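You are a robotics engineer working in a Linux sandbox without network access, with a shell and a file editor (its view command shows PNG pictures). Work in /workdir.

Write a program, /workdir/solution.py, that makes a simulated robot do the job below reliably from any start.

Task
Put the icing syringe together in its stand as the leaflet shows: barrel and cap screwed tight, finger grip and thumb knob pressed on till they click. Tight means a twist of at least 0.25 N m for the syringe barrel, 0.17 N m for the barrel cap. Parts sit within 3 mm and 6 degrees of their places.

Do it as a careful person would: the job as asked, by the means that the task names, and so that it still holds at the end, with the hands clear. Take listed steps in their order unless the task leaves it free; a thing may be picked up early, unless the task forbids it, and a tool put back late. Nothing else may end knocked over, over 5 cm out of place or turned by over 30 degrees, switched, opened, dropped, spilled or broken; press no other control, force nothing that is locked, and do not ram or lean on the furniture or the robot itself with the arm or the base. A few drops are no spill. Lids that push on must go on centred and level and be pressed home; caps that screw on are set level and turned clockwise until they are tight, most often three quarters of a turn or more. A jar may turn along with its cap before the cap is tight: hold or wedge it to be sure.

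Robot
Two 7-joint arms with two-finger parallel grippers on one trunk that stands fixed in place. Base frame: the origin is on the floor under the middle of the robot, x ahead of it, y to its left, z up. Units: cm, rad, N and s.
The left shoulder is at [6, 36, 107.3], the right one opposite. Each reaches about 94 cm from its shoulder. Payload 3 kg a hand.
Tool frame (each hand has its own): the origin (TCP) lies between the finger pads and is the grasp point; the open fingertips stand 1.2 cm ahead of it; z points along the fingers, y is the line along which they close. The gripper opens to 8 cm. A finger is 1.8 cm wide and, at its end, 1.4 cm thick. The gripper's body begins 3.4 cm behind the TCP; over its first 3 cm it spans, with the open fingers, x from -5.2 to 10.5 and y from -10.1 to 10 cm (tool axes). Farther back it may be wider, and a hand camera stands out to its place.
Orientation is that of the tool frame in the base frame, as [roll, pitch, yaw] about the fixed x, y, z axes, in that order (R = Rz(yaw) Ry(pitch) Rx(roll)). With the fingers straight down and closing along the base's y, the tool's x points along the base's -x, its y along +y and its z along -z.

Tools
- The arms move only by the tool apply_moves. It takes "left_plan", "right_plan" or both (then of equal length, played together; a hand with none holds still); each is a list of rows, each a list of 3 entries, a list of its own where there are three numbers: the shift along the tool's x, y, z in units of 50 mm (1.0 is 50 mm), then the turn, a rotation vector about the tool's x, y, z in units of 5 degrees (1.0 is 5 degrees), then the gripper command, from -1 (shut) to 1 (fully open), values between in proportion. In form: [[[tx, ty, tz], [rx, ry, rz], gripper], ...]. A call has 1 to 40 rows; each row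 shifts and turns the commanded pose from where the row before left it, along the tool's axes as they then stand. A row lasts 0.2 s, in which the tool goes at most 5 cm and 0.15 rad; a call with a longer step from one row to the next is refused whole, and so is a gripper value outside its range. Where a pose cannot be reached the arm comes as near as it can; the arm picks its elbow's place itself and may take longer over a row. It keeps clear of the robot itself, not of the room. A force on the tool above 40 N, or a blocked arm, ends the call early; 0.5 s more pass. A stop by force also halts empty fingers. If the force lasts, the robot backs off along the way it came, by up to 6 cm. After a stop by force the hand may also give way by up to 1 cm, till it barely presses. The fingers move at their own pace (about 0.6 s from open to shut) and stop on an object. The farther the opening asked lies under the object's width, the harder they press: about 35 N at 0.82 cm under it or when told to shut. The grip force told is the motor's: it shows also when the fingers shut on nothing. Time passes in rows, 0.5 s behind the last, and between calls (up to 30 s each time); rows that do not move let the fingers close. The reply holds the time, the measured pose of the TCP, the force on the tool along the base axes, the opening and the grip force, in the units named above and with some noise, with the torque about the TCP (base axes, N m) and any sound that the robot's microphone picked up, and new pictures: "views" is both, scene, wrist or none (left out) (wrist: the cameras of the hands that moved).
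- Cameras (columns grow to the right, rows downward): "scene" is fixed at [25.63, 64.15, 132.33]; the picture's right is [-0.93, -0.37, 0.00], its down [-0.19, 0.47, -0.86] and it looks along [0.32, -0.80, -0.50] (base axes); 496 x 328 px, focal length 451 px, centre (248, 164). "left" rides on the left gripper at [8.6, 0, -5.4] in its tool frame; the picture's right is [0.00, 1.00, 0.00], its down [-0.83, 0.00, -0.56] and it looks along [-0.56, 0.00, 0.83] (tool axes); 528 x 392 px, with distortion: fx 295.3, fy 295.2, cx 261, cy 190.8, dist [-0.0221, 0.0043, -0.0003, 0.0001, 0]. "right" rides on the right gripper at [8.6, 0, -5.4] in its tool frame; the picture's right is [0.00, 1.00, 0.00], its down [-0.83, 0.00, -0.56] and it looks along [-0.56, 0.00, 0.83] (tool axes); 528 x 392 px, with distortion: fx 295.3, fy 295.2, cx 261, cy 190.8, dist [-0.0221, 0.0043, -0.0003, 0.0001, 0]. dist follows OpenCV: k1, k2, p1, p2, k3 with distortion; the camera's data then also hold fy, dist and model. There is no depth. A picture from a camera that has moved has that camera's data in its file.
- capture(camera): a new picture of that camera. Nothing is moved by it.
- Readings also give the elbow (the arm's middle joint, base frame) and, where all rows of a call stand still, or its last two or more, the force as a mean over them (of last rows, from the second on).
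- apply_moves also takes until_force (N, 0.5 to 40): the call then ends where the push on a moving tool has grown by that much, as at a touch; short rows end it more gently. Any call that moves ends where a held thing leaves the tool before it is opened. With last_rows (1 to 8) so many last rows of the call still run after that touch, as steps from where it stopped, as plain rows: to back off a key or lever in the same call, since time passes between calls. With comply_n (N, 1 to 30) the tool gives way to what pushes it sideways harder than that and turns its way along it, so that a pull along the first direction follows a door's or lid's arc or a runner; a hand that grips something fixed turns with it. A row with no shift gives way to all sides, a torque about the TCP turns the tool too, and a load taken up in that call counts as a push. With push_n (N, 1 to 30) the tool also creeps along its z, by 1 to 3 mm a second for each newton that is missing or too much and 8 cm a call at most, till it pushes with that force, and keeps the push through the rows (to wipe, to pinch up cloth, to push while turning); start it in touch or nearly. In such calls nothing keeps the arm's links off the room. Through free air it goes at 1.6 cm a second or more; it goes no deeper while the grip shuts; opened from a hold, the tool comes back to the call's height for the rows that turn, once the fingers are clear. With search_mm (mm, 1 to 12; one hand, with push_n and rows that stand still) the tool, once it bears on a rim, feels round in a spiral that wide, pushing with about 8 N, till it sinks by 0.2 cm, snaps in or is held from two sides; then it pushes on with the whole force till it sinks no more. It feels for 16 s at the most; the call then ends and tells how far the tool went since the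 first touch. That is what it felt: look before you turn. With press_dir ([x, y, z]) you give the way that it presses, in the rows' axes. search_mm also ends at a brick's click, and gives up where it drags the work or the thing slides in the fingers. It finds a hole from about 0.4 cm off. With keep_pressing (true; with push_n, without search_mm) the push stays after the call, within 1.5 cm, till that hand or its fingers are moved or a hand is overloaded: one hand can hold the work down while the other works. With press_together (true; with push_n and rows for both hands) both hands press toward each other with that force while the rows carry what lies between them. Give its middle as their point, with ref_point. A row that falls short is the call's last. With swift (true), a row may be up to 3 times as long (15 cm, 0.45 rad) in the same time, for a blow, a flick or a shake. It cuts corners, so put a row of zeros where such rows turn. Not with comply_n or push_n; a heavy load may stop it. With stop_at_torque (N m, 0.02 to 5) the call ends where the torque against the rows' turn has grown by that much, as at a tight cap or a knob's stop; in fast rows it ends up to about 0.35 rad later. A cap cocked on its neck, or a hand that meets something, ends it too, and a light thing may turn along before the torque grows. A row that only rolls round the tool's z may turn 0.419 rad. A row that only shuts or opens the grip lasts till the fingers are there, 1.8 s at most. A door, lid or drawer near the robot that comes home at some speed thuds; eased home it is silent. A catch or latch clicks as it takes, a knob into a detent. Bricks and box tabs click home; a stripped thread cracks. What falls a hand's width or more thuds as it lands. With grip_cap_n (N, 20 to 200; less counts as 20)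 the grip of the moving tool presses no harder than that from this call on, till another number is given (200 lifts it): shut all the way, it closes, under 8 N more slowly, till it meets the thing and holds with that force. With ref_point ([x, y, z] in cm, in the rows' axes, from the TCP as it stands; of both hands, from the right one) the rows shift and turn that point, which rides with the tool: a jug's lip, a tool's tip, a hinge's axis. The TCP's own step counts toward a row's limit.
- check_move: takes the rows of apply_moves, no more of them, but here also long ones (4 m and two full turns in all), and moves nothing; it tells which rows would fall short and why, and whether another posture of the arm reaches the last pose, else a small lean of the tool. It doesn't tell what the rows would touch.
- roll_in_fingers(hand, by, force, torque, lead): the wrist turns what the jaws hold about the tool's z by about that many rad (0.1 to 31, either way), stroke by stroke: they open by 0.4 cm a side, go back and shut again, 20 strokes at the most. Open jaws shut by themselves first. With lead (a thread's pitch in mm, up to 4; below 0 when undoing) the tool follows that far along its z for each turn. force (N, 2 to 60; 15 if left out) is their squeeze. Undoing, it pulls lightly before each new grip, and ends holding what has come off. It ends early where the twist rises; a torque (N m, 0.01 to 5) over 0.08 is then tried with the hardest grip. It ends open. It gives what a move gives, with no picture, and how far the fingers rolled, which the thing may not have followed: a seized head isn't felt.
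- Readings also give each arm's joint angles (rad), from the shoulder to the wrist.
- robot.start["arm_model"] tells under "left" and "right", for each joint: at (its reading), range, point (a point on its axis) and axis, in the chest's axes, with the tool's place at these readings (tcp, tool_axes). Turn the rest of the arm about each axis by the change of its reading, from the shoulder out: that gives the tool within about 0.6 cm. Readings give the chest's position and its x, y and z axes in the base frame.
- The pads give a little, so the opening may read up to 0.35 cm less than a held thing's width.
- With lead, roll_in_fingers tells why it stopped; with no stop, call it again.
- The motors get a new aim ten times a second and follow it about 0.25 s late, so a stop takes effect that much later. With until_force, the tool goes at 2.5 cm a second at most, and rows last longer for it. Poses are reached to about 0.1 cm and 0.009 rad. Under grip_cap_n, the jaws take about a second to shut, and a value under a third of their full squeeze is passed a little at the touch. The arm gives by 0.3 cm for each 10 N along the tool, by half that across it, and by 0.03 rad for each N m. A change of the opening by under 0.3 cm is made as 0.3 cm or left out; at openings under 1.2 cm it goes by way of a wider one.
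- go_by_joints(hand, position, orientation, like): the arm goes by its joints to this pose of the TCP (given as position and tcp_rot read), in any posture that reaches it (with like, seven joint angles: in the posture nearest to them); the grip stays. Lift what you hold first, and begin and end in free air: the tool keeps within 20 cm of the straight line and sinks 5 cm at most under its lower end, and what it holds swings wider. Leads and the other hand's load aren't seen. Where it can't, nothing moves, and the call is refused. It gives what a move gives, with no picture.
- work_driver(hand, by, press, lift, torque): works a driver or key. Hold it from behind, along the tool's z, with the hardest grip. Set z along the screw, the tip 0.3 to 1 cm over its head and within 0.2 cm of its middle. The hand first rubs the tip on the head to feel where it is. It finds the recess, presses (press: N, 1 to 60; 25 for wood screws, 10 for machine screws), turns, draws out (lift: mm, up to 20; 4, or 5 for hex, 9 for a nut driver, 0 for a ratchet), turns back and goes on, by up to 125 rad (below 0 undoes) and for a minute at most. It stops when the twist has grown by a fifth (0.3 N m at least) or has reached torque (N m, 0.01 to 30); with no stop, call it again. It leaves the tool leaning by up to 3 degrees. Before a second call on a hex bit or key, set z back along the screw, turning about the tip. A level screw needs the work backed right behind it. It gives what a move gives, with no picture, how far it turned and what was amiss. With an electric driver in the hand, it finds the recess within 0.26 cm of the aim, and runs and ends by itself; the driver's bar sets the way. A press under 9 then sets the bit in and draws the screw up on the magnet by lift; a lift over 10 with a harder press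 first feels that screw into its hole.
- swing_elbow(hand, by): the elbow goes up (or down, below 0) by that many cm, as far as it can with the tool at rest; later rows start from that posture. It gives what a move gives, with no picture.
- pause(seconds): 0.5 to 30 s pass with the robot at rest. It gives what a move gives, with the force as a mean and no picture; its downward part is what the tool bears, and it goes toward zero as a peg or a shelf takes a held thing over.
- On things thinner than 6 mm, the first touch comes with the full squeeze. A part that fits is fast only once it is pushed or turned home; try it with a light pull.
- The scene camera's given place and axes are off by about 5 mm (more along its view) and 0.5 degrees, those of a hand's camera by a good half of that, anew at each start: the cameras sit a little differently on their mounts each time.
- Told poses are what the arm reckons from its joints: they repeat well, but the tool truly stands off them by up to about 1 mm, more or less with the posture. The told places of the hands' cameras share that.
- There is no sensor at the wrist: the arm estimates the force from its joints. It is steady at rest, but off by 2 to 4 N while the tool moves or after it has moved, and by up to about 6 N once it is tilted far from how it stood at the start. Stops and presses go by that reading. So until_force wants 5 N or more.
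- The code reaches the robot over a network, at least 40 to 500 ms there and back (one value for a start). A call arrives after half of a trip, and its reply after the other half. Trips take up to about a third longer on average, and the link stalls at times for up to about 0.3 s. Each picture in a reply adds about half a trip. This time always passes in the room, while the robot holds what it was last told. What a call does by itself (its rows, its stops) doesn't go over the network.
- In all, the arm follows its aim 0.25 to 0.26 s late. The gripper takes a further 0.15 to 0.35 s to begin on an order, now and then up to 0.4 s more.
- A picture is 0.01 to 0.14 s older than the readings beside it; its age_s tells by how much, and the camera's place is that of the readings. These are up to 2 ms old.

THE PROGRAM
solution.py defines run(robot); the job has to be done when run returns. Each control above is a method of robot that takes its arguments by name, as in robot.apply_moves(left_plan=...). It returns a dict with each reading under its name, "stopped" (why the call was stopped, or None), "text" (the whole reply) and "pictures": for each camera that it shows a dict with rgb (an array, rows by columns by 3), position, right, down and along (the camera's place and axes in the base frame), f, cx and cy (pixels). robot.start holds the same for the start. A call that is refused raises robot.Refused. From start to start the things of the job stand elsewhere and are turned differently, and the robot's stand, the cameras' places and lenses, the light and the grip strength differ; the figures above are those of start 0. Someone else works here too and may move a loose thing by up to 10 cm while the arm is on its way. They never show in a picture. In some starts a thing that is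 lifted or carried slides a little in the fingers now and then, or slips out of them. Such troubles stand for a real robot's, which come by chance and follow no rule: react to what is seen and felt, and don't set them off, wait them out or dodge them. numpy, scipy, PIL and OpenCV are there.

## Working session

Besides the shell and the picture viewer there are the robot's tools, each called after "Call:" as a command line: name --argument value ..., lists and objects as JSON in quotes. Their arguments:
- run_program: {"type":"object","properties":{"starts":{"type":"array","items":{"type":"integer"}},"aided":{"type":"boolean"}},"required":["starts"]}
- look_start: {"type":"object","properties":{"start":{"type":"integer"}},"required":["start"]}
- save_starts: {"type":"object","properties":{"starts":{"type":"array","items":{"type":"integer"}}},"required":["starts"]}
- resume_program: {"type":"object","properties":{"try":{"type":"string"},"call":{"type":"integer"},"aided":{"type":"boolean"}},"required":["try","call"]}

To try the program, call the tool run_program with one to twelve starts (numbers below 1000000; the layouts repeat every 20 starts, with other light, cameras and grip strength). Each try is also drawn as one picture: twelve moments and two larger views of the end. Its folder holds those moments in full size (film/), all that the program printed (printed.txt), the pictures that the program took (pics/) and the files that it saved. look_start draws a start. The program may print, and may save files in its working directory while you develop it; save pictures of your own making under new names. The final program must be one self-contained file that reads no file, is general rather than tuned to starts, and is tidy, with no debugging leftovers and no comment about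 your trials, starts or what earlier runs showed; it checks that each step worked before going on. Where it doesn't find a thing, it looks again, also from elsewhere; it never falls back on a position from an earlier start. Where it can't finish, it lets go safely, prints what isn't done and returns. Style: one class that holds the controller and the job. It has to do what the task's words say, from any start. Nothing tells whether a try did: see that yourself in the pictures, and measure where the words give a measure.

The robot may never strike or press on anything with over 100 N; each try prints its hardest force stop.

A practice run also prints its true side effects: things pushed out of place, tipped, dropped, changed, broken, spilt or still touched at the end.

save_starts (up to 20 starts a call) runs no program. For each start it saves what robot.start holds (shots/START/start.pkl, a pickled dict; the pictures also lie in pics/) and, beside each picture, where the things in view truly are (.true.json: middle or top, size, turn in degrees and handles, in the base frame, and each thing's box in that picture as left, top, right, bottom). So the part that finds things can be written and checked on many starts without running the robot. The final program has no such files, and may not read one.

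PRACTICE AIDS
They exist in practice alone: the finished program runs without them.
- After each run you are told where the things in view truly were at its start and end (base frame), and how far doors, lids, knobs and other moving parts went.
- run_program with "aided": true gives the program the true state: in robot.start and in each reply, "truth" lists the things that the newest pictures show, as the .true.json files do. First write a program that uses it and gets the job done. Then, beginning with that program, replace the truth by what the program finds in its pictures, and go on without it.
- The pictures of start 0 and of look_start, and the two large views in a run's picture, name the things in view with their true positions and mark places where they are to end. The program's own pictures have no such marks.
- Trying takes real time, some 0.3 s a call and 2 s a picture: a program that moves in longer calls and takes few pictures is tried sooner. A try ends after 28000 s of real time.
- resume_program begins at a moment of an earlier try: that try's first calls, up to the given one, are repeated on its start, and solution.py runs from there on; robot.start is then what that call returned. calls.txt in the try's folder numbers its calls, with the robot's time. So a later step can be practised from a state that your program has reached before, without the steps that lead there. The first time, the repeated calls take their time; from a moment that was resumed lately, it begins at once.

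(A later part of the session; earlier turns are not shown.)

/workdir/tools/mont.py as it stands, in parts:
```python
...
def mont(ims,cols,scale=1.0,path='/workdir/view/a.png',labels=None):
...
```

View /workdir/view/a.png

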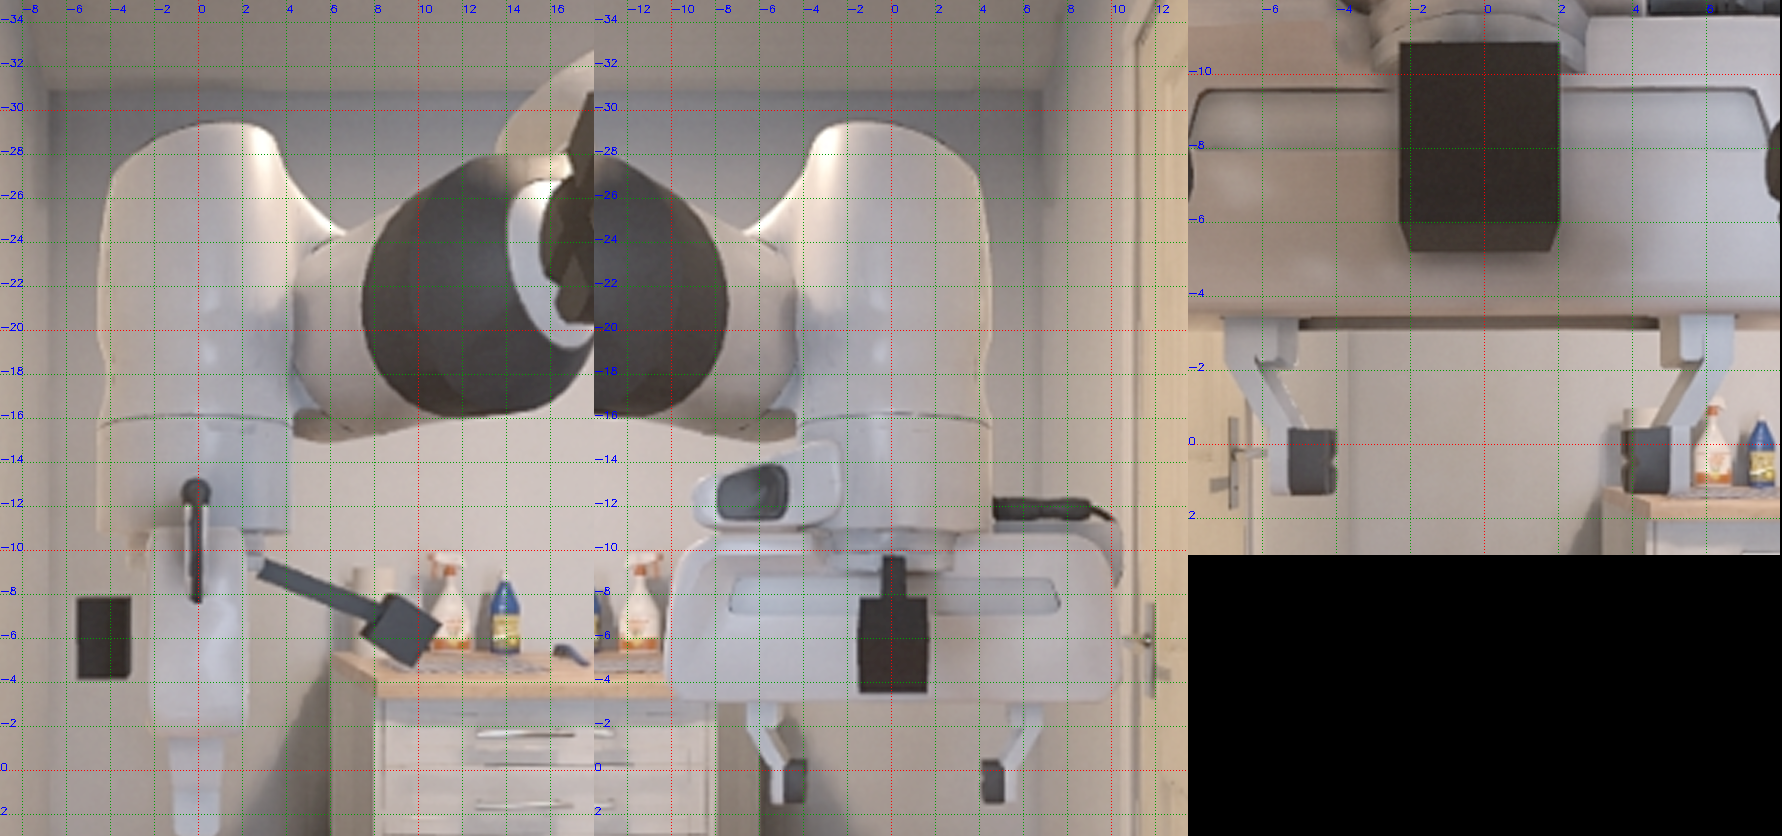

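```bash
cd /workdir; ls; ls dev tools runs; cat dev/vis0.py; cat dev/geo0.py
```

```text
dev
pics
runs
shots
solution.py
start0
tools
view
dev:
base0.py
geo0.py
kin0.py
vis0.py
x1.py
x2.py
x3.py

runs:
002_start15
003_start0
004_start4
005_start4
006_start4
007_start4
008_start4
009_start10

tools:
calib0.py
cam0.py
handshape.py
measure.py
mont.py
truth.py
import numpy as np, cv2
from types import SimpleNamespace as NS
from scipy.spatial.transform import Rotation
def rotv(v): return Rotation.from_rotvec(v).as_matrix()
def frame(p=(0,0,0),R=None):
    T=np.eye(4); T[:3,3]=p
    if R is not None: T[:3,:3]=R
    return T
def apply(T,P): return P@T[:3,:3].T+T[:3,3]
def unit(v): return v/np.maximum(np.linalg.norm(v,axis=-1,keepdims=True),1e-9)
def lathe(profile,place=np.eye(4),n=48):
    a=np.arange(n)*2*np.pi/n
    hexa=1/np.cos((a+np.pi/6)%(np.pi/3)-np.pi/6)
    loops=[]
    for r,z,*h in profile:
        rr=max(r,1e-3)*(hexa if h else np.full(n,2/(1+np.cos(np.pi/n))))
        loops.append(np.c_[rr*np.cos(a),rr*np.sin(a),np.full(n,z)])
    return apply(place,np.array(loops))
def build(grids,gap=0.45):
    Q,P,D,N=[],[],[],[]
    for V in grids:
        R=np.roll(V,-1,1); U=np.roll(V,-1,0); W=np.roll(R,-1,0)
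        nn=unit(np.cross(W-V,U-R))
        Q.append(np.stack([V,R,W,U],2).reshape(-1,4,3))
        for B,m in ((R,np.roll(nn,1,0)),(U,np.roll(nn,1,1))):
            for a,b,n1,n2 in zip(*(x.reshape(-1,3) for x in (V,B,nn,m))):
                L=np.linalg.norm(b-a)
                if L<0.03 or n1@n2>0.9999: continue
                k=int(np.ceil(L/gap))
                for t in (np.arange(k)+.5)/k: P.append(a+t*(b-a)); D.append((b-a)/k); N.append((n1,n2))
    N=np.array(N)
    return NS(quads=np.concatenate(Q),at=np.array(P),along=np.array(D),faces=N,sharp=(N[:,0]*N[:,1]).sum(1)<0.87)
def hidden(P,eye,quads,tol=0.06):
    v=quads-eye; n=unit(np.cross(v[:,2]-v[:,0],v[:,3]-v[:,1])); h=(n*v[:,0]).sum(1); f=h<0
    v,n,h=v[f],n[f],h[f]; d=(P-eye).astype(np.float32)
    side=np.cross(v,np.roll(v,-1,1)).astype(np.float32)
    ins=((side.reshape(-1,3)@d.T).reshape(-1,4,len(d))<=0).all(1)
    return (ins&(n@d.T<h[:,None]-tol)).any(0)
def outline(shape,T,eye,others=()):
    e=apply(np.linalg.inv(T),eye); front=np.einsum('ikj,ij->ik',shape.faces,e-shape.at)>0
    rim=front[:,0]!=front[:,1]
    idx=np.flatnonzero(rim|(shape.sharp&front[:,0]))
    P=apply(T,shape.at[idx])
    ok=~hidden(P,eye,np.concatenate([apply(T,shape.quads),*others]))
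    return idx[ok],rim[idx[ok]]
def view(pic,fix=np.zeros(6)):
    u,_,v=np.linalg.svd(np.array([pic['right'],pic['down'],pic['along']],float).T)
    told=frame(pic['position'],u@v)
    return NS(rgb=pic['rgb'],told=told,pose=told@frame(fix[:3],rotv(fix[3:])),f=np.array([pic['f'],pic.get('fy',pic['f'])]),c=np.array([pic['cx'],pic['cy']]),dist=np.array(pic.get('dist',np.zeros(5))))
def project(v,P):
    Q=(P-v.pose[:3,3])@v.pose[:3,:3]; z=np.maximum(Q[...,2],1e-3); x=Q[...,0]/z; y=Q[...,1]/z; r=np.minimum(x*x+y*y,2); k1,k2,p1,p2,k3=v.dist
    g=1+r*(k1+r*(k2+r*k3))
    return np.stack([x*g+2*p1*x*y+p2*(r+2*x*x),y*g+p1*(r+2*y*y)+2*p2*x*y],-1)*v.f+v.c
def sample(img,uv):
    uv=uv.astype(np.float32)
    return cv2.remap(img,uv[...,0],uv[...,1],cv2.INTER_CUBIC,borderMode=cv2.BORDER_REPLICATE)
def draw(v,items,box=None,s=4):
    uvs=[]
    for shape,T in items:
        idx,rim=outline(shape,T,v.pose[:3,3],[apply(t,o.quads) for o,t in items if o is not shape]); uvs.append(project(v,apply(T,shape.at[idx])))
    uv=np.concatenate(uvs)
    if box is None:
        c=(uv.min(0)+uv.max(0))/2; h=(uv.max(0)-uv.min(0)).max()/2+8; box=(c[0]-h,c[1]-h,2*h); s=560/(2*h)
    M=np.array([[s,0,-box[0]*s],[0,s,-box[1]*s]]); n=int(box[2]*s)
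    im=cv2.warpAffine(v.rgb,M,(n,n),flags=cv2.INTER_CUBIC)
    for p in uv: cv2.circle(im,tuple(np.round((p-box[:2])*s*16).astype(int)),18,(0,255,0),-1,cv2.LINE_AA,4)
    return np.ascontiguousarray(im[::-1,::-1])
from vis0 import *
H=6
def tr(x,y,z,R=None): return frame((x,y,z),R)
G={
'stand':(dict(R=5.8,h=0.75,c=0.25,top=6.5,r=3.7,low=5.0,hx=2.55,ch=0.2,fl=5.55,hole=1.4,leg=2.9),
  lambda d:[lathe([(0,0),(d.R,0),(d.R,d.h),(d.R-d.c,d.h+d.c),(0,d.h+d.c)]),
            lathe([(d.hole,d.low),(d.r,d.low),(d.r,d.top),(d.hx+d.ch,d.top,H),(d.hx,d.top-d.ch,H),(d.hx,d.fl,H),(d.hole,d.fl)])]),
'ring':(dict(a=2.5,h=2.1,b=2.05,c=0.15,fl=0.3,hole=1.1),
  lambda d:[lathe([(d.hole,0),(d.a,0,H),(d.a,d.h,H),(d.b+d.c,d.h),(d.b,d.h-d.c),(d.b,d.fl),(d.hole,d.fl)])]),
'nozzle':(dict(t=0.45,c=0.9,z=3.0,th=0.15,R=1.95,r=1.05,h=5.7,i=0.8),
  lambda d:[lathe([(0,0),(d.t,0),(d.c,d.z),(d.R,d.z),(d.R,d.z+d.th),(d.r,d.z+d.th),(d.r,d.h),(d.i,d.h),(d.i,2.5),(0,2.5)])]),
'seal':(dict(R=2.0,i=1.15,h=0.55),lambda d:[lathe([(d.i,0),(d.R,0),(d.R,d.h),(d.i,d.h)])]),
'barrel':(dict(R=1.95,i=1.75,h=10.),lambda d:[lathe([(d.i,0),(d.R,0),(d.R,d.h),(d.i,d.h)])]),
'plunger':(dict(R=1.65,z=1.8,r=0.5,z2=12.4,t=0.4,h=13.5),lambda d:[lathe([(0,0),(d.R,0),(d.R,d.z),(d.r,d.z),(d.r,d.z2),(d.t,d.z2),(d.t,d.h),(0,d.h)])]),
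'cap':(dict(R=2.5,z=1.55,r=1.0,h=2.8,i=0.58),lambda d:[lathe([(2.05,0),(d.R,0),(d.R,d.z),(d.r,d.z),(d.r,d.h),(d.i,d.h),(d.i,1.2),(2.05,1.2)])]),
'grip':(dict(R=1.5,i=1.02,h=1.2,x=2.62,z=1.35,lo=1.33,li=1.03,w=0.4),lambda d:[lathe([(d.i,0),(d.R,0),(d.R,d.h),(d.i,d.h)])]+[lathe([(d.li,-d.w),(d.lo,-d.w),(d.lo,d.w),(d.li,d.w)],tr(s*d.x,0,d.z,rotv([np.pi/2,0,0]))) for s in(-1,1)]),
'knob':(dict(R=1.4,z=1.5,h=1.8),lambda d:[lathe([(0,0),(d.R,0),(d.R,d.z),(0.7,d.z+(d.h-d.z)*.75),(0,d.h)])]),
}
NAME={'stand':'syringe stand','ring':'nozzle ring','nozzle':'star nozzle','seal':'silicone seal','barrel':'syringe barrel','plunger':'syringe plunger','cap':'barrel cap','grip':'finger grip','knob':'thumb knob'}
def tpose(t):
    Rz=rotv([0,0,np.radians(t['yaw'])])
    if t['tilt']==90: R=Rz@rotv([0,-np.pi/2,0]); return frame(np.array(t['centre'])-R[:,2]*5,R)
    return frame([*t['centre'][:2],t['foot_top_z'][0]],Rz)
```

```bash
cd /workdir; cat dev/base0.py; cat dev/kin0.py; cat dev/x1.py dev/x2.py dev/x3.py; cat tools/mont.py tools/truth.py
```

```text
import numpy as np, pickle, time, os
from scipy.spatial.transform import Rotation as Rot
def rotv(v): return Rot.from_rotvec(v).as_matrix()
def logm(R): return Rot.from_matrix(R).as_rotvec()
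def down(yaw,tilt=0.0):
    "yaw 0: camera on robot side. tilt>0: fingers point forward (away from camera side)"
    return rotv([0,0,np.radians(yaw)])@rotv([0,-np.radians(tilt),0])@np.diag([-1.,1,-1])
class B:
    def __init__(s,robot):
        s.r=robot; s.last=robot.start; s.g={'left':1.,'right':1.}; s.shots=[]
        s.truth={t['name']:t for t in robot.start.get('truth',[])} if isinstance(robot.start.get('truth'),list) else robot.start.get('truth')
    def pose(s,h): return np.array(s.last[h+'_position']),Rot.from_euler('xyz',s.last[h+'_tcp_rot']).as_matrix()
    def rows(s,h,p,R,step=4.5,ang=0.14):
        p0,R0=s.pose(h); w=logm(R0.T@R); n=int(max(1,np.ceil(np.linalg.norm(p-p0)/step),np.ceil(np.linalg.norm(w)/ang)))
        return [[list((R0@rotv(w*i/n)).T@(p-p0)/n/5),list(np.degrees(w/n)/5),s.g[h]] for i in range(n)]
    def go(s,h,p,R=None,step=4.5,ang=0.14,**kw):
        p=np.array(p,float)
        if R is None: R=s.pose(h)[1]
        rows=s.rows(h,p,R,step,ang)
        for i in range(0,len(rows),40):
            s.last=s.r.apply_moves(**{h+'_plan':rows[i:i+40]},**kw)
            if s.last['stopped']: print('STOP',s.last['stopped']); break
        q,Q=s.pose(h); print('go',h,np.round(p,2),'err',np.round(q-p,2),np.round(logm(Q@R.T),3),'t',s.last['time'],s.last[h+'_joint angles'],s.last[h+'_wrist_force'])
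    def grip(s,h,g,n=1,**kw):
        s.g[h]=g; s.last=s.r.apply_moves(**{h+'_plan':[[[0,0,0],[0,0,0],g]]*n},**kw)
        print('grip',s.last[h+'_opening'],s.last[h+'_gripper_force'],s.last['time'])
    def snap(s,h,tag):
        r=s.r.capture(camera=h)
        s.shots.append(dict(tag=tag,cam=h,pic=r['pictures'][h],truth=r.get('truth'),rd={k:v for k,v in s.last.items() if k not in('pictures',)}))
        return r
    def aim(s,h,target,dist,yaw,tilt):
        R=down(yaw,tilt); a=R@np.array([-.5624,0,.8269]); return np.array(target)-a*dist-R@np.array([8.6,0,-5.4]),R
    def save(s): pickle.dump(s.shots,open('shots.pkl','wb'))
    def short(s,h,tag=''):
        r=s.last; p,R=s.pose(h)
        extra=[l for l in r['text'].split('\n') if not l.startswith(('left_','right_','chest','time','left joints','right joints','stopped in'))]
        print(tag,'t',r['time'],p,'tilt',logm(R@down(np.degrees(np.arctan2(R[1,1],R[0,1]))-90).T).round(3),'F',r[h+'_wrist_force'],'M',r[h+'_wrist_torque'],'op',r[h+'_opening'],r[h+'_gripper_force'],(r['stopped'] or '')[:100],extra)
    def mv(s,h,p,R=None,step=4.5,ang=0.14,tag='',**kw):
        p=np.array(p,float)
        if R is None: R=s.pose(h)[1]
        rows=s.rows(h,p,R,step,ang)
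        for i in range(0,len(rows),40):
            s.last=s.r.apply_moves(**{h+'_plan':rows[i:i+40]},**kw)
            if s.last['stopped']: break
        if tag: s.short(h,tag)
    def fine(s,h,p,R):
        p=np.array(p,float)
        for i in range(3):
            rows=s.rows(h,p+[0,0,.3],R,1.5)+[[list(R.T@[0,0,-.3]/5),[0,0,0],s.g[h]]]
            s.last=s.r.apply_moves(**{h+'_plan':rows})
            q,Q=s.pose(h)
            if np.linalg.norm(q-p)<0.08: break
        print('fine',i,(q-p).round(2),logm(Q@R.T).round(3))
    def width(s,h,w,**kw):
        s.g[h]=w/4-1; s.last=s.r.apply_moves(**{h+'_plan':[[[0,0,0],[0,0,0],s.g[h]]]},**kw); s.short(h,'width %.1f'%w)
    def still(s,h,n,tag='still',**kw):
        s.last=s.r.apply_moves(**{h+'_plan':[[[0,0,0],[0,0,0],s.g[h]]]*n},**kw); s.short(h,tag)
    def see(s,h,tag,names=()):
        r=s.snap(h,tag)
        for t in r.get('truth') or []:
            s.truth[t['name']]=t
            if any(t['name'].endswith(n) for n in names): print('   TRUTH',tag,t['name'],t['centre'],t['yaw'],t['tilt'],t['foot_top_z'])
    def pick(b,h,name,z,yaw,w,cap,up=92):
        c=np.array(b.truth[name]['centre'][:2]); R=down(yaw)
        q,_=b.pose(h); b.mv(h,[q[0],q[1],max(q[2],up)]); b.g[h]=min(8,w+2)/4-1; b.mv(h,[*c,up],R); b.mv(h,[*c,z+4],R); b.fine(h,[*c,z],R)
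        b.width(h,0,grip_cap_n=cap); b.see(h,'held '+name,[name]); b.mv(h,[*c,z+3],R,1.5); b.mv(h,[*c,up],R,tag='lifted')
import numpy as np,pickle
from vis0 import *
def spin(a,t):
    K=np.array([[0,-a[2],a[1]],[a[2],0,-a[0]],[-a[1],a[0],0]]); return np.eye(3)+np.sin(t)*K+(1-np.cos(t))*K@K
def arm(start,h):
    m=start['arm_model'][h]; c=np.array(start['chest position'])
    u,_,v=np.linalg.svd(np.array(m['tool_axes']).T)
    return NS(at=np.array(m['at']),lim=np.array(m['range']),pt=np.array(m['point'])+c,ax=unit(np.array(m['axis'])),tool=frame(np.array(m['tcp'])+c,u@v))
def fk(A,q):
    R,t=np.eye(3),np.zeros(3); P,X=[],[]
    for p,a,d in zip(A.pt,A.ax,q-A.at):
        P.append(R@p+t); X.append(R@a); S=spin(a,d); t=t+R@(p-S@p); R=R@S
    return frame(t,R)@A.tool,np.array(P),np.array(X)
def logm(R): return Rotation.from_matrix(R).as_rotvec()
def ik(A,T,q,it=40,pull=0.0):
    q=q.copy()
    for i in range(it):
        F,P,X=fk(A,q); e=np.r_[(T[:3,3]-F[:3,3])/30,logm(T[:3,:3]@F[:3,:3].T)]
        if e@e<1e-6: return q,True
        J=np.r_[np.cross(X,F[:3,3]-P).T/30,X.T]
        d=J.T@np.linalg.solve(J@J.T+0.002*np.eye(6),e); d*=min(1,0.3/abs(d).max()); q=np.clip(q+d,A.lim[:,0],A.lim[:,1])
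    return q,False
def down(yaw,tilt=0.0): return rotv([0,0,np.radians(yaw)])@rotv([0,-np.radians(tilt),0])@np.diag([-1.,1,-1])
def follow(A,q,T,n=6):
    F=fk(A,q)[0]; w=logm(F[:3,:3].T@T[:3,:3])
    for s in np.arange(1,n+1)/n: q,ok=ik(A,frame(F[:3,3]+(T[:3,3]-F[:3,3])*s,F[:3,:3]@rotv(w*s)),q)
    return q,ok
if __name__=='__main__':
    st=pickle.load(open('/workdir/shots/4/start.pkl','rb')); A=arm(st,'right')
    print(fk(A,np.array([0.201, 0.489, 0.145, 1.632, -0.339, 0.632, 0.552]))[0].round(3))
    for pos in ([45,-20,82],[55,0,82],[42,0,82]):
        print(pos,'rows tilt, cols yaw',list(range(-180,211,30)))
        for tilt in (-90,-70,-45,-30,0,30,45,60):
            out=[]
            for yaw in range(-180,211,30):
                q,ok=follow(A,A.at,frame(pos,down(yaw/2))); q,ok=follow(A,q,frame(pos,down(yaw))); q,ok=follow(A,q,frame(pos,down(yaw,tilt)))
                m=np.minimum(q-A.lim[:,0],A.lim[:,1]-q)
                out.append('%3.1f/%d'%(m.min(),m.argmin()+1) if ok else '  -  ')
            print('%4d'%tilt,' '.join(out))
def run(robot):
    b=B(robot); T=b.truth; h='left'
    b.mv('right',[45,-30,105]); 
    S=np.array(T['syringe stand']['centre'][:2])+[-.05,.03]
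    def pick(name,z,yaw,w,cap,off=(0,.05)):
        c=np.array(T[name]['centre'][:2])+off; R=down(yaw)
        q,_=b.pose(h); b.mv(h,[q[0],q[1],max(q[2],92)]); b.g[h]=min(8,w+2)/4-1; b.mv(h,[*c,92],R); b.mv(h,[*c,z+4],R); b.fine(h,[*c,z],R)
        b.width(h,0,grip_cap_n=cap); b.see(h,'held '+name,[name]); b.mv(h,[*c,z+3],R,1.5); b.mv(h,[*c,90],R,tag='lifted')
    pick('nozzle ring',74+2.4,-19,5,30)
    R=down(0); b.mv(h,[*S,88],R); b.fine(h,[*S,83.5],R); b.see(h,'over',['ring','stand'])
    b.mv(h,[*S,81.5],R,0.3,until_force=8,tag='down'); b.see(h,'in',['ring','stand'])
    b.width(h,6.5); b.mv(h,[*S,88],R); b.see(h,'ring done',['ring','stand'])
    b.mv(h,[55,30,100],R); h='right'
    pick('star nozzle',74+5.65+0.3,0,2.1,25)
    R=down(20); b.mv(h,[*S,90],R); b.fine(h,[*S,86],R)
    b.mv(h,[*S,82.0],R,0.3,until_force=6,tag='down'); b.see(h,'in',['nozzle'])
    b.width(h,4); b.mv(h,[*S,88],R); b.see(h,'nozzle done',['nozzle'])
    b.mv(h,[50,-20,100],R); h='left'
    pick('silicone seal',78.2+1.2,0,4,20,(-.08,.05))
    R=down(0); b.mv(h,[*S,88],R); b.fine(h,[*S,83.8],R); b.see(h,'over',['seal'])
    for z in (83.5,83.3,83.1,82.9,82.7,82.5):
        b.mv(h,[*S,z],R,0.3,tag='step')
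    b.see(h,'in',['seal'])
    b.width(h,5); b.mv(h,[*S,88],R); b.see(h,'seal done',['seal','nozzle'])
    b.mv(h,[50,32,102],R)
    b.save()
def run(robot):
    b=B(robot); h='right'
    S=np.array([61.57,9.22])
    c=np.array([64.5,-4.35,76.0]); a=np.radians(75); d=np.array([np.cos(a),np.sin(a),0]); g=c-3*d
    b.g[h]=0.6; b.g['left']=1
    b.mv(h,[60,-8,98],down(-60)); b.mv(h,[60,-8,98],down(-60,-30)); R=down(-105,-45); b.mv(h,g+[0,0,18],R,tag='above')
    b.mv(h,g+[0,0,5],R); b.mv(h,g,R,1.5,tag='at'); b.see(h,'at barrel'); b.width(h,0,grip_cap_n=30); b.see(h,'held',['barrel'])
    b.mv(h,g+[0,0,3],R,1); b.mv(h,g+[0,0,22],R); b.mv(h,[53,-2,100],down(-30,-20)); b.mv(h,[53,-2,100],down(45,0)); b.mv(h,[53,-2,100],down(90,0));R=down(90,45); b.mv(h,[53,-2,100],R); print(b.last[h+'_joint angles'])
    b.mv(h,[53,-2,83],R); b.see(h,'over table',['barrel']); b.mv(h,[53,-2,81],R,0.3,until_force=6,tag='down'); b.width(h,6.5); b.mv(h,np.array([53,-2,82])-R[:,2]*6,R); b.see(h,'stood',['barrel'])
    b.mv(h,[53,-4,96],R); b.mv(h,[53,-2,96],down(90,0)); R=down(20); b.mv(h,[53,-2,96],R); b.see(h,'above barrel',['barrel'])
    c=np.array(b.truth['syringe barrel']['centre'][:2])+[0,.05]
    b.mv(h,[*c,88],R); b.fine(h,[*c,83],R); b.width(h,0,grip_cap_n=40); b.see(h,'held',['barrel'])
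    b.mv(h,[*c,86],R,1); b.mv(h,[*c,96],R); b.mv(h,[*S,96],R); b.fine(h,[*S,92.2],R); b.see(h,'over',['barrel'])
    b.mv(h,[*S,90],R,0.3,until_force=6,tag='touch')
    for f in (10,15,20,25,30):
        b.still(h,8,'push %d'%f,push_n=f); b.see(h,'pushed',['barrel','seal'])
    b.save()
def run(robot):
    b=B(robot); T=b.truth; h='left'
    b.mv('right',[45,-32,105]); 
    S=np.array(T['syringe stand']['centre'][:2])
    b.pick(h,'nozzle ring',74+2.4,-53+30,5,30)
    R=down(2); b.mv(h,[*S,92],R); b.fine(h,[*S,83.5],R)
    b.mv(h,[*S,81.5],R,0.3,until_force=8,tag='down')
    b.width(h,6.5); b.mv(h,[*S,92],R); b.see(h,'ring done',['ring','stand'])
    b.mv(h,[55,30,100],R); h='right'
    b.pick(h,'star nozzle',74+5.65+0.3,80,2.1,25,95)
    R=down(20); b.mv(h,[*S,95],R); b.fine(h,[*S,86],R)
    b.mv(h,[*S,82.0],R,0.3,until_force=6,tag='down')
    b.width(h,4); b.mv(h,[*S,95],R); b.see(h,'nozzle done',['nozzle'])
    b.mv(h,[50,-20,100],R); h='left'
    b.pick(h,'silicone seal',78.2+1.2,0,4,20)
    R=down(0); b.mv(h,[*S,88],R); b.fine(h,[*S,84.4],R)
    b.mv(h,[*S,81.5],R,0.3,until_force=28,tag='down')
    b.width(h,5); b.mv(h,[*S,88],R); b.see(h,'seal done',['seal','nozzle'])
    b.mv(h,[50,32,102],R); h='right'
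    c=np.array([59.8,-22,76.0]); a=np.radians(-100); d=np.array([np.cos(a),np.sin(a),0]); g=c+3*d
    b.g[h]=0.6
    b.mv(h,[58,-24,100],down(-60)); b.mv(h,[58,-24,100],down(-60,-30)); R=down(-100,-45); b.mv(h,g+[0,0,18],R,tag='above')
    b.mv(h,g+[0,0,5],R); b.mv(h,g,R,1.5,tag='at'); b.width(h,0,grip_cap_n=30); b.see(h,'held',['barrel'])
    b.mv(h,g+[0,0,3],R,1); b.mv(h,g+[0,0,22],R); P=np.array([54,-20,100.]); b.mv(h,P,down(-30,-20)); b.mv(h,P,down(45,0)); b.mv(h,P,down(100,0));R=down(100,45); b.mv(h,P,R); print(b.last[h+'_joint angles'])
    b.mv(h,[54,-20,83],R); b.see(h,'over table',['barrel']); b.mv(h,[54,-20,81],R,0.3,until_force=6,tag='down'); b.width(h,6.5); b.mv(h,np.array([54,-20,82])-R[:,2]*6,R); b.see(h,'stood',['barrel'])
    b.mv(h,[54,-23,96],R); b.mv(h,[54,-20,96],down(90,0))
    b.pick(h,'syringe barrel',83,60,4,40,100); R=down(90)
    b.mv(h,[*S,100],R); b.fine(h,[*S,92.2],R); b.see(h,'over',['barrel'])
    b.mv(h,[*S,90],R,0.3,until_force=6,tag='touch')
    b.still(h,12,'push',push_n=27); b.see(h,'pushed',['barrel','seal','stand'])
    b.save()
import sys,pickle,numpy as np,cv2
def mont(ims,cols,scale=1.0,path='/workdir/view/a.png',labels=None):
    ims=[cv2.resize(i,None,fx=scale,fy=scale,interpolation=cv2.INTER_CUBIC) if scale!=1 else i.copy() for i in ims]
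    h=max(i.shape[0] for i in ims); w=max(i.shape[1] for i in ims); rows=-(-len(ims)//cols)
    W=np.zeros((rows*h,cols*w,3),np.uint8)
    for k,i in enumerate(ims):
        i=np.ascontiguousarray(i)
        if labels: cv2.putText(i,str(labels[k]),(3,13),0,0.45,(0,0,0),3); cv2.putText(i,str(labels[k]),(3,13),0,0.45,(255,255,0),1)
        W[k//cols*h:k//cols*h+i.shape[0],k%cols*w:k%cols*w+i.shape[1]]=i
    cv2.imwrite(path,W[...,::-1])
import json,glob
def truth(s):
    T={}
    for c in ('scene','left','right'):
        for t in json.load(open(f'/workdir/shots/{s}/pics/000_{c}.true.json'))['things']:
            T.setdefault(t['name'],dict(t,cams=[]))['cams'].append(c[0])
    return T
```

```bash
cd /workdir; cat tools/measure.py
```

```text
import sys,pickle; sys.path[:0]=['/workdir/dev','/workdir/tools']
from geo0 import *; from mont import mont
S=pickle.load(open('runs/004_start4/shots.pkl','rb'))+[s for s in pickle.load(open('runs/005_start4/shots.pkl','rb')) if 'plunger' in s['tag']]
TR={t['name']:t for t in S[0]['truth']}
for s in S:
    for t in s['truth']: TR.setdefault(t['name'],t)
obs=[(k,s) for s in S for k in G if NAME[k] in s['tag'] or s['tag'].startswith(k)]
obs+=[(k,S[i]) for k,i in (('stand',12),('plunger',4),('barrel',-2),('barrel',4))]
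obs+=[('stand',s) for s in S if s['tag'] in('nozzle ring 16 0 20',)]
names=[];x0=[];sg=[]
def add(n,v,s): names.append(n); x0.append(v); sg.append(s)
for h in('left','right'):
    for i in range(6): add((h,i),0,0.3 if i<3 else 0.006)
for k in G:
    for i in range(4): add((k,i),0,[0.06,0.06,0.05 if k in('seal','barrel') else 1e-3,0.005][i])
    for n,v in G[k][0].items(): add((k,n),v,0.15)
x0=np.array(x0,float); sg=np.array(sg); ix={n:i for i,n in enumerate(names)}; x=x0.copy()
def geo(k,x): return G[k][1](NS(**{n:x[ix[k,n]] for n in G[k][0]}))
def pose(k,x):
    T=tpose(TR[NAME[k]]); d=[x[ix[k,i]] for i in range(4)]; T[:3,3]+=d[:3]; T[:3,:3]=rotv([0,0,d[3]])@T[:3,:3]; return T
def fix(h,x): return x[ix[h,0]:ix[h,0]+6]
def bary(grids,shape):
    V=np.concatenate([g.reshape(-1,3) for g in grids]); from scipy.spatial import cKDTree
    # the two end vertices of each sample's edge
    A=[];o=0
    for g in grids:
        I=np.arange(g.shape[0]*g.shape[1]).reshape(g.shape[:2])+o; o+=I.size
        A+= [np.c_[I.ravel(),np.roll(I,-1,1).ravel()],np.c_[I.ravel(),np.roll(I,-1,0).ravel()]]
    A=np.concatenate(A); a=V[A[:,0]]; e=V[A[:,1]]-a; out=[]
    for p in shape.at:
        t=np.clip(((p-a)*e).sum(1)/np.maximum((e*e).sum(1),1e-9),0,1); j=np.argmin(np.linalg.norm(a+t[:,None]*e-p,axis=1)); out.append((A[j,0],A[j,1],t[j]))
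    out=np.array(out); return out[:,0].astype(int),out[:,1].astype(int),out[:,2:]
for it,sig in enumerate((5,4,3,2,1.5,1,0.8,0.8,0.8,0.7,0.7,0.7,0.7,0.7)):
    sq=np.where([isinstance(n[1],str) and it<7 for n in names],1e-4,sg); Hs=np.diag(1/sq**2); g=-(x-x0)/sq**2; sh={k:build(geo(k,x)) for k in G}; bs={k:bary(geo(k,x),sh[k]) for k in G}
    for k,s in obs:
        h=s['cam']; v=view(s['pic'],fix(h,x)); T=pose(k,x); idx,rim=outline(sh[k],T,v.pose[:3,3])
        def uvf(x):
            V=np.concatenate([g.reshape(-1,3) for g in geo(k,x)]); a,b,t=bs[k]
            return project(view(s['pic'],fix(h,x)),apply(pose(k,x),(V[a]*(1-t)+V[b]*t)[idx]))
        uv=uvf(x); tg=project(v,apply(T,sh[k].at[idx]+sh[k].along[idx]*.1))-uv; L=np.linalg.norm(tg,axis=1)*10; tg=unit(tg); n=tg[:,::-1]*[1,-1]
        ds=np.arange(-8,8.01,.25); img=cv2.GaussianBlur(v.rgb.astype(np.float32),(0,0),.6)
        pr=sum(sample(img,uv[:,None]+n[:,None]*ds[:,None]+tg[:,None]*o) for o in(-1,0,1))/3
        gr=np.gradient(pr,axis=1)*4; gm=np.sqrt((gr**2).sum(-1)+6*((gr-gr.mean(-1,keepdims=True))**2).sum(-1))
        pk=(gm>=np.roll(gm,1,1))&(gm>np.roll(gm,-1,1)); w=pk*gm**2/(gm**2+15**2)*np.exp(-ds**2/2/sig**2)
        W=w.sum(1); d=(w*ds).sum(1)/np.maximum(W,1e-9); W=W/(W+.2)*np.minimum(L/4,1)*((uv>3)&(uv<[524,388])).all(1)*~((uv[:,1]>270)&(abs(uv[:,0]-261)>100))
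        J=np.zeros((len(uv),len(x)))
        for nme,i in ix.items():
            if nme[0] in(h,k):
                xx=x.copy(); xx[i]+=1e-3; J[:,i]=((uvf(xx)-uv)*n).sum(1)/1e-3
        Hs+=J.T@(J*W[:,None])/sig**2; g+=J.T@(W*d)/sig**2
    x+=np.linalg.solve(Hs,g)
for h in('left','right'): print(h,fix(h,x).round(4))
for k in G: print(k,[round(x[ix[k,i]],3) for i in range(4)],{n:round(float(x[ix[k,n]]),3) for n in G[k][0]})
ims=[draw(view(s['pic'],fix(s['cam'],x)),[(build(geo(k,x)),pose(k,x))]) for k,s in obs]
pickle.dump((ims,[k+' '+s['tag'] for k,s in obs]),open('/tmp/ims.pkl','wb'))
print([(i,k) for i,(k,s) in enumerate(obs)]); sel=[0,3,4,5,7,15,19,21,22,23,26,2]
mont([ims[i] for i in sel],4,0.8)
```

```bash
cd /workdir; cat > /tmp/m.py <<'E'
import sys,pickle; sys.path[:0]=['/workdir/tools']
from mont import mont
ims=[pickle.load(open(f'shots/{s}/start.pkl','rb'))['pictures']['scene']['rgb'] for s in range(20)]
mont(ims,4,1.0,labels=list(range(20)))
E
python /tmp/m.py; cat runs/009_start10/printed.txt | cut -c1-220 | head -70
```

```text
fine 0 [-0.03 -0.01  0.06] [-0.004 -0.    -0.   ]
width 0.0 t 9.6 [48.08 -5.32 76.45] tilt [-0.004 -0.     0.   ] F [-0.3, 0.0, 1.4] M [0.0, 0.0, 0.26] op 4.93 29.7  []
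   TRUTH held nozzle ring nozzle ring [48.1, -5.3, 75.1] -53.0 0 [74.0, 76.1]
lifted t 11.8 [48.03 -5.29 91.98] tilt [ 0.004 -0.004 -0.   ] F [1.0, -0.4, 0.8] M [-0.24, 0.12, -0.08] op 4.93 29.5  []
fine 0 [ 0.   -0.03  0.06] [-0.003 -0.003 -0.001]
down t 17.0 [59.7   2.29 82.61] tilt [-0.003 -0.003  0.   ] F [0.5, 1.0, -0.8] M [-0.03, 0.03, 0.07] op 4.93 29.6 stopped in row 6 (left hand): the force on the tool changed by as much as was asked; the commanded p []
width 6.5 t 18.2 [59.75  2.37 82.64] tilt [-0.003 -0.003  0.   ] F [0.6, 0.5, -0.8] M [-0.02, -0.05, 0.07] op 6.44 0.1  []
   TRUTH ring done syringe stand [59.7, 2.3, 77.2] -88.0 0 [74.0, 80.5]
   TRUTH ring done nozzle ring [59.6, 2.3, 80.7] -28.0 0 [79.6, 81.7]
fine 2 [-0.02  0.38  1.56] [ 0.011 -0.11  -0.006]
width 0.0 t 32.6 [65.83 -9.7  81.51] tilt [ 0.014 -0.106  0.002] F [-19.5, -4.8, 24.6] M [-0.02, -3.52, -0.28] op 0.0 21.4  ['stops so far: 3, the hardest at 52 N']
   TRUTH held star nozzle star nozzle [65.9, -10.1, 76.8] -86.0 0 [74.0, 79.7]
lifted t 34.7 [ 67.32 -10.46  93.39] tilt [-0.007  0.121  0.002] F [-0.2, -2.1, 0.3] M [0.21, -0.03, -0.14] op 0.0 21.7  ['stops so far: 3, the hardest at 52 N']
fine 2 [ 0.04 -0.02 -0.03] [-0.005  0.003  0.002]
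down t 44.2 [59.75  2.26 82.07] tilt [ 0.004 -0.001 -0.   ] F [-0.2, -0.8, 1.8] M [-0.07, 0.08, -0.05] op 0.0 21.6  ['stops so far: 3, the hardest at 52 N']
width 4.0 t 49.8 [59.85  2.33 82.14] tilt [ 0.005 -0.003 -0.   ] F [1.9, 0.3, 1.5] M [-0.05, -0.04, -0.03] op 1.26 0.1  ['stops so far: 3, the hardest at 52 N']
   TRUTH nozzle done star nozzle [65.9, -10.1, 76.8] -86.0 0 [74.0, 79.7]
fine 1 [-0.01  0.01  0.07] [ 0.002 -0.001 -0.001]
width 0.0 t 61.1 [58.79 27.11 79.47] tilt [ 0.002 -0.001 -0.   ] F [1.6, 0.4, 1.0] M [-0.1, 0.08, 0.06] op 3.85 20.8  ['stops so far: 3, the hardest at 52 N']
   TRUTH held silicone seal silicone seal [58.8, 27.1, 78.4] -87.0 1 [78.1, 78.7]
lifted t 63.3 [58.77 27.08 92.09] tilt [-0.002  0.005 -0.   ] F [1.6, 0.5, 0.4] M [0.03, 0.19, 0.1] op 3.85 20.4  ['stops so far: 3, the hardest at 52 N']
fine 0 [0.02 0.02 0.03] [ 0.002 -0.002 -0.001]
down t 69.0 [59.72  2.3  81.71] tilt [ 0.    -0.002 -0.   ] F [-0.3, -0.6, 4.8] M [0.12, -0.04, 0.01] op 3.85 20.2  ['stops so far: 3, the hardest at 52 N']
width 5.0 t 70.6 [59.71  2.31 81.72] tilt [ 0.002 -0.002 -0.   ] F [0.2, -0.3, 1.4] M [0.02, -0.09, 0.04] op 4.97 0.0  ['stops so far: 3, the hardest at 52 N']
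   TRUTH seal done star nozzle [65.9, -10.1, 76.8] -86.0 0 [74.0, 79.7]
   TRUTH seal done silicone seal [59.7, 2.3, 79.9] -87.0 0 [79.6, 80.2]
above t 79.8 [ 59.28 -24.95  93.95] tilt [ 0.776 -0.134 -0.002] F [-0.3, -1.7, -1.2] M [0.13, -0.01, -0.03] op 1.29 0.1  ['stops so far: 3, the hardest at 52 N']
at t 82.8 [ 59.79 -25.17  81.29] tilt [ 0.781 -0.14   0.002] F [-1.1, -3.2, 5.4] M [0.1, 0.03, -0.03] op 1.26 0.1 stopped in row 3 (right hand): the force on the tool passed its limit at 54 N (the readings are from ['sto
width 0.0 t 84.2 [ 59.76 -25.1   81.21] tilt [ 0.782 -0.14   0.003] F [-0.6, -2.4, 0.2] M [0.28, 0.03, 0.05] op 0.0 3.1  ['stops so far: 4, the hardest at 54 N']
   TRUTH held syringe barrel [59.5, -21.9, 75.9] 167.0 90 [73.5, 78.4]
[0.138, 0.037, -0.047, 2.29, 0.911, 1.11, -2.204]
   TRUTH over table syringe barrel [60.2, -22.0, 76.0] -13.0 90 [73.9, 78.1]
down t 99.3 [ 54.03 -19.98  81.01] tilt [ 0.768  0.137 -0.001] F [-0.1, -2.6, 0.1] M [0.2, 0.05, -0.05] op 0.0 3.0  ['stops so far: 4, the hardest at 54 N']
width 6.5 t 100.7 [ 54.04 -19.96  81.03] tilt [0.774 0.133 0.001] F [0.2, -2.7, 0.0] M [0.18, -0.01, -0.13] op 6.47 0.1  ['stops so far: 4, the hardest at 54 N']
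   TRUTH stood syringe barrel [60.2, -22.0, 76.0] -13.0 90 [73.9, 78.1]
fine 0 [-0.03  0.    0.02] [ 0.     0.001 -0.004]
width 0.0 t 111.0 [ 60.2  -22.01  82.94] tilt [ 0.     0.001 -0.   ] F [0.9, -1.7, 0.1] M [0.13, 0.12, -0.05] op 0.0 28.5  ['stops so far: 4, the hardest at 54 N']
   TRUTH held syringe barrel syringe barrel [60.2, -22.0, 76.0] -13.0 90 [73.9, 78.1]
lifted t 113.7 [ 60.13 -22.09  99.97] tilt [ 0.001 -0.005  0.   ] F [-0.1, -2.1, -0.3] M [0.19, 0.06, -0.14] op 0.0 28.9  ['stops so far: 4, the hardest at 54 N']
fine 0 [-0.03 -0.01  0.02] [-0.    -0.002 -0.   ]
   TRUTH over syringe barrel [60.2, -22.0, 76.0] -13.0 90 [73.9, 78.1]
touch t 119.5 [59.64  2.28 89.99] tilt [-0.    -0.002  0.   ] F [0.9, -1.2, 0.6] M [0.14, 0.05, 0.12] op 0.0 28.2  ['stops so far: 4, the hardest at 54 N']
push t 122.5 [59.65  2.32 82.82] tilt [-0.    -0.002  0.   ] F [0.4, -3.5, 1.5] M [0.28, 0.01, -0.04] op 0.0 28.6  ['stops so far: 4, the hardest at 54 N']
   TRUTH pushed syringe stand [59.6, 2.2, 77.2] -88.0 0 [74.0, 80.5]
   TRUTH pushed silicone seal [59.7, 2.3, 79.9] -87.0 0 [79.6, 80.2]
   TRUTH pushed syringe barrel [60.2, -22.0, 76.0] -13.0 90 [73.9, 78.1]
```

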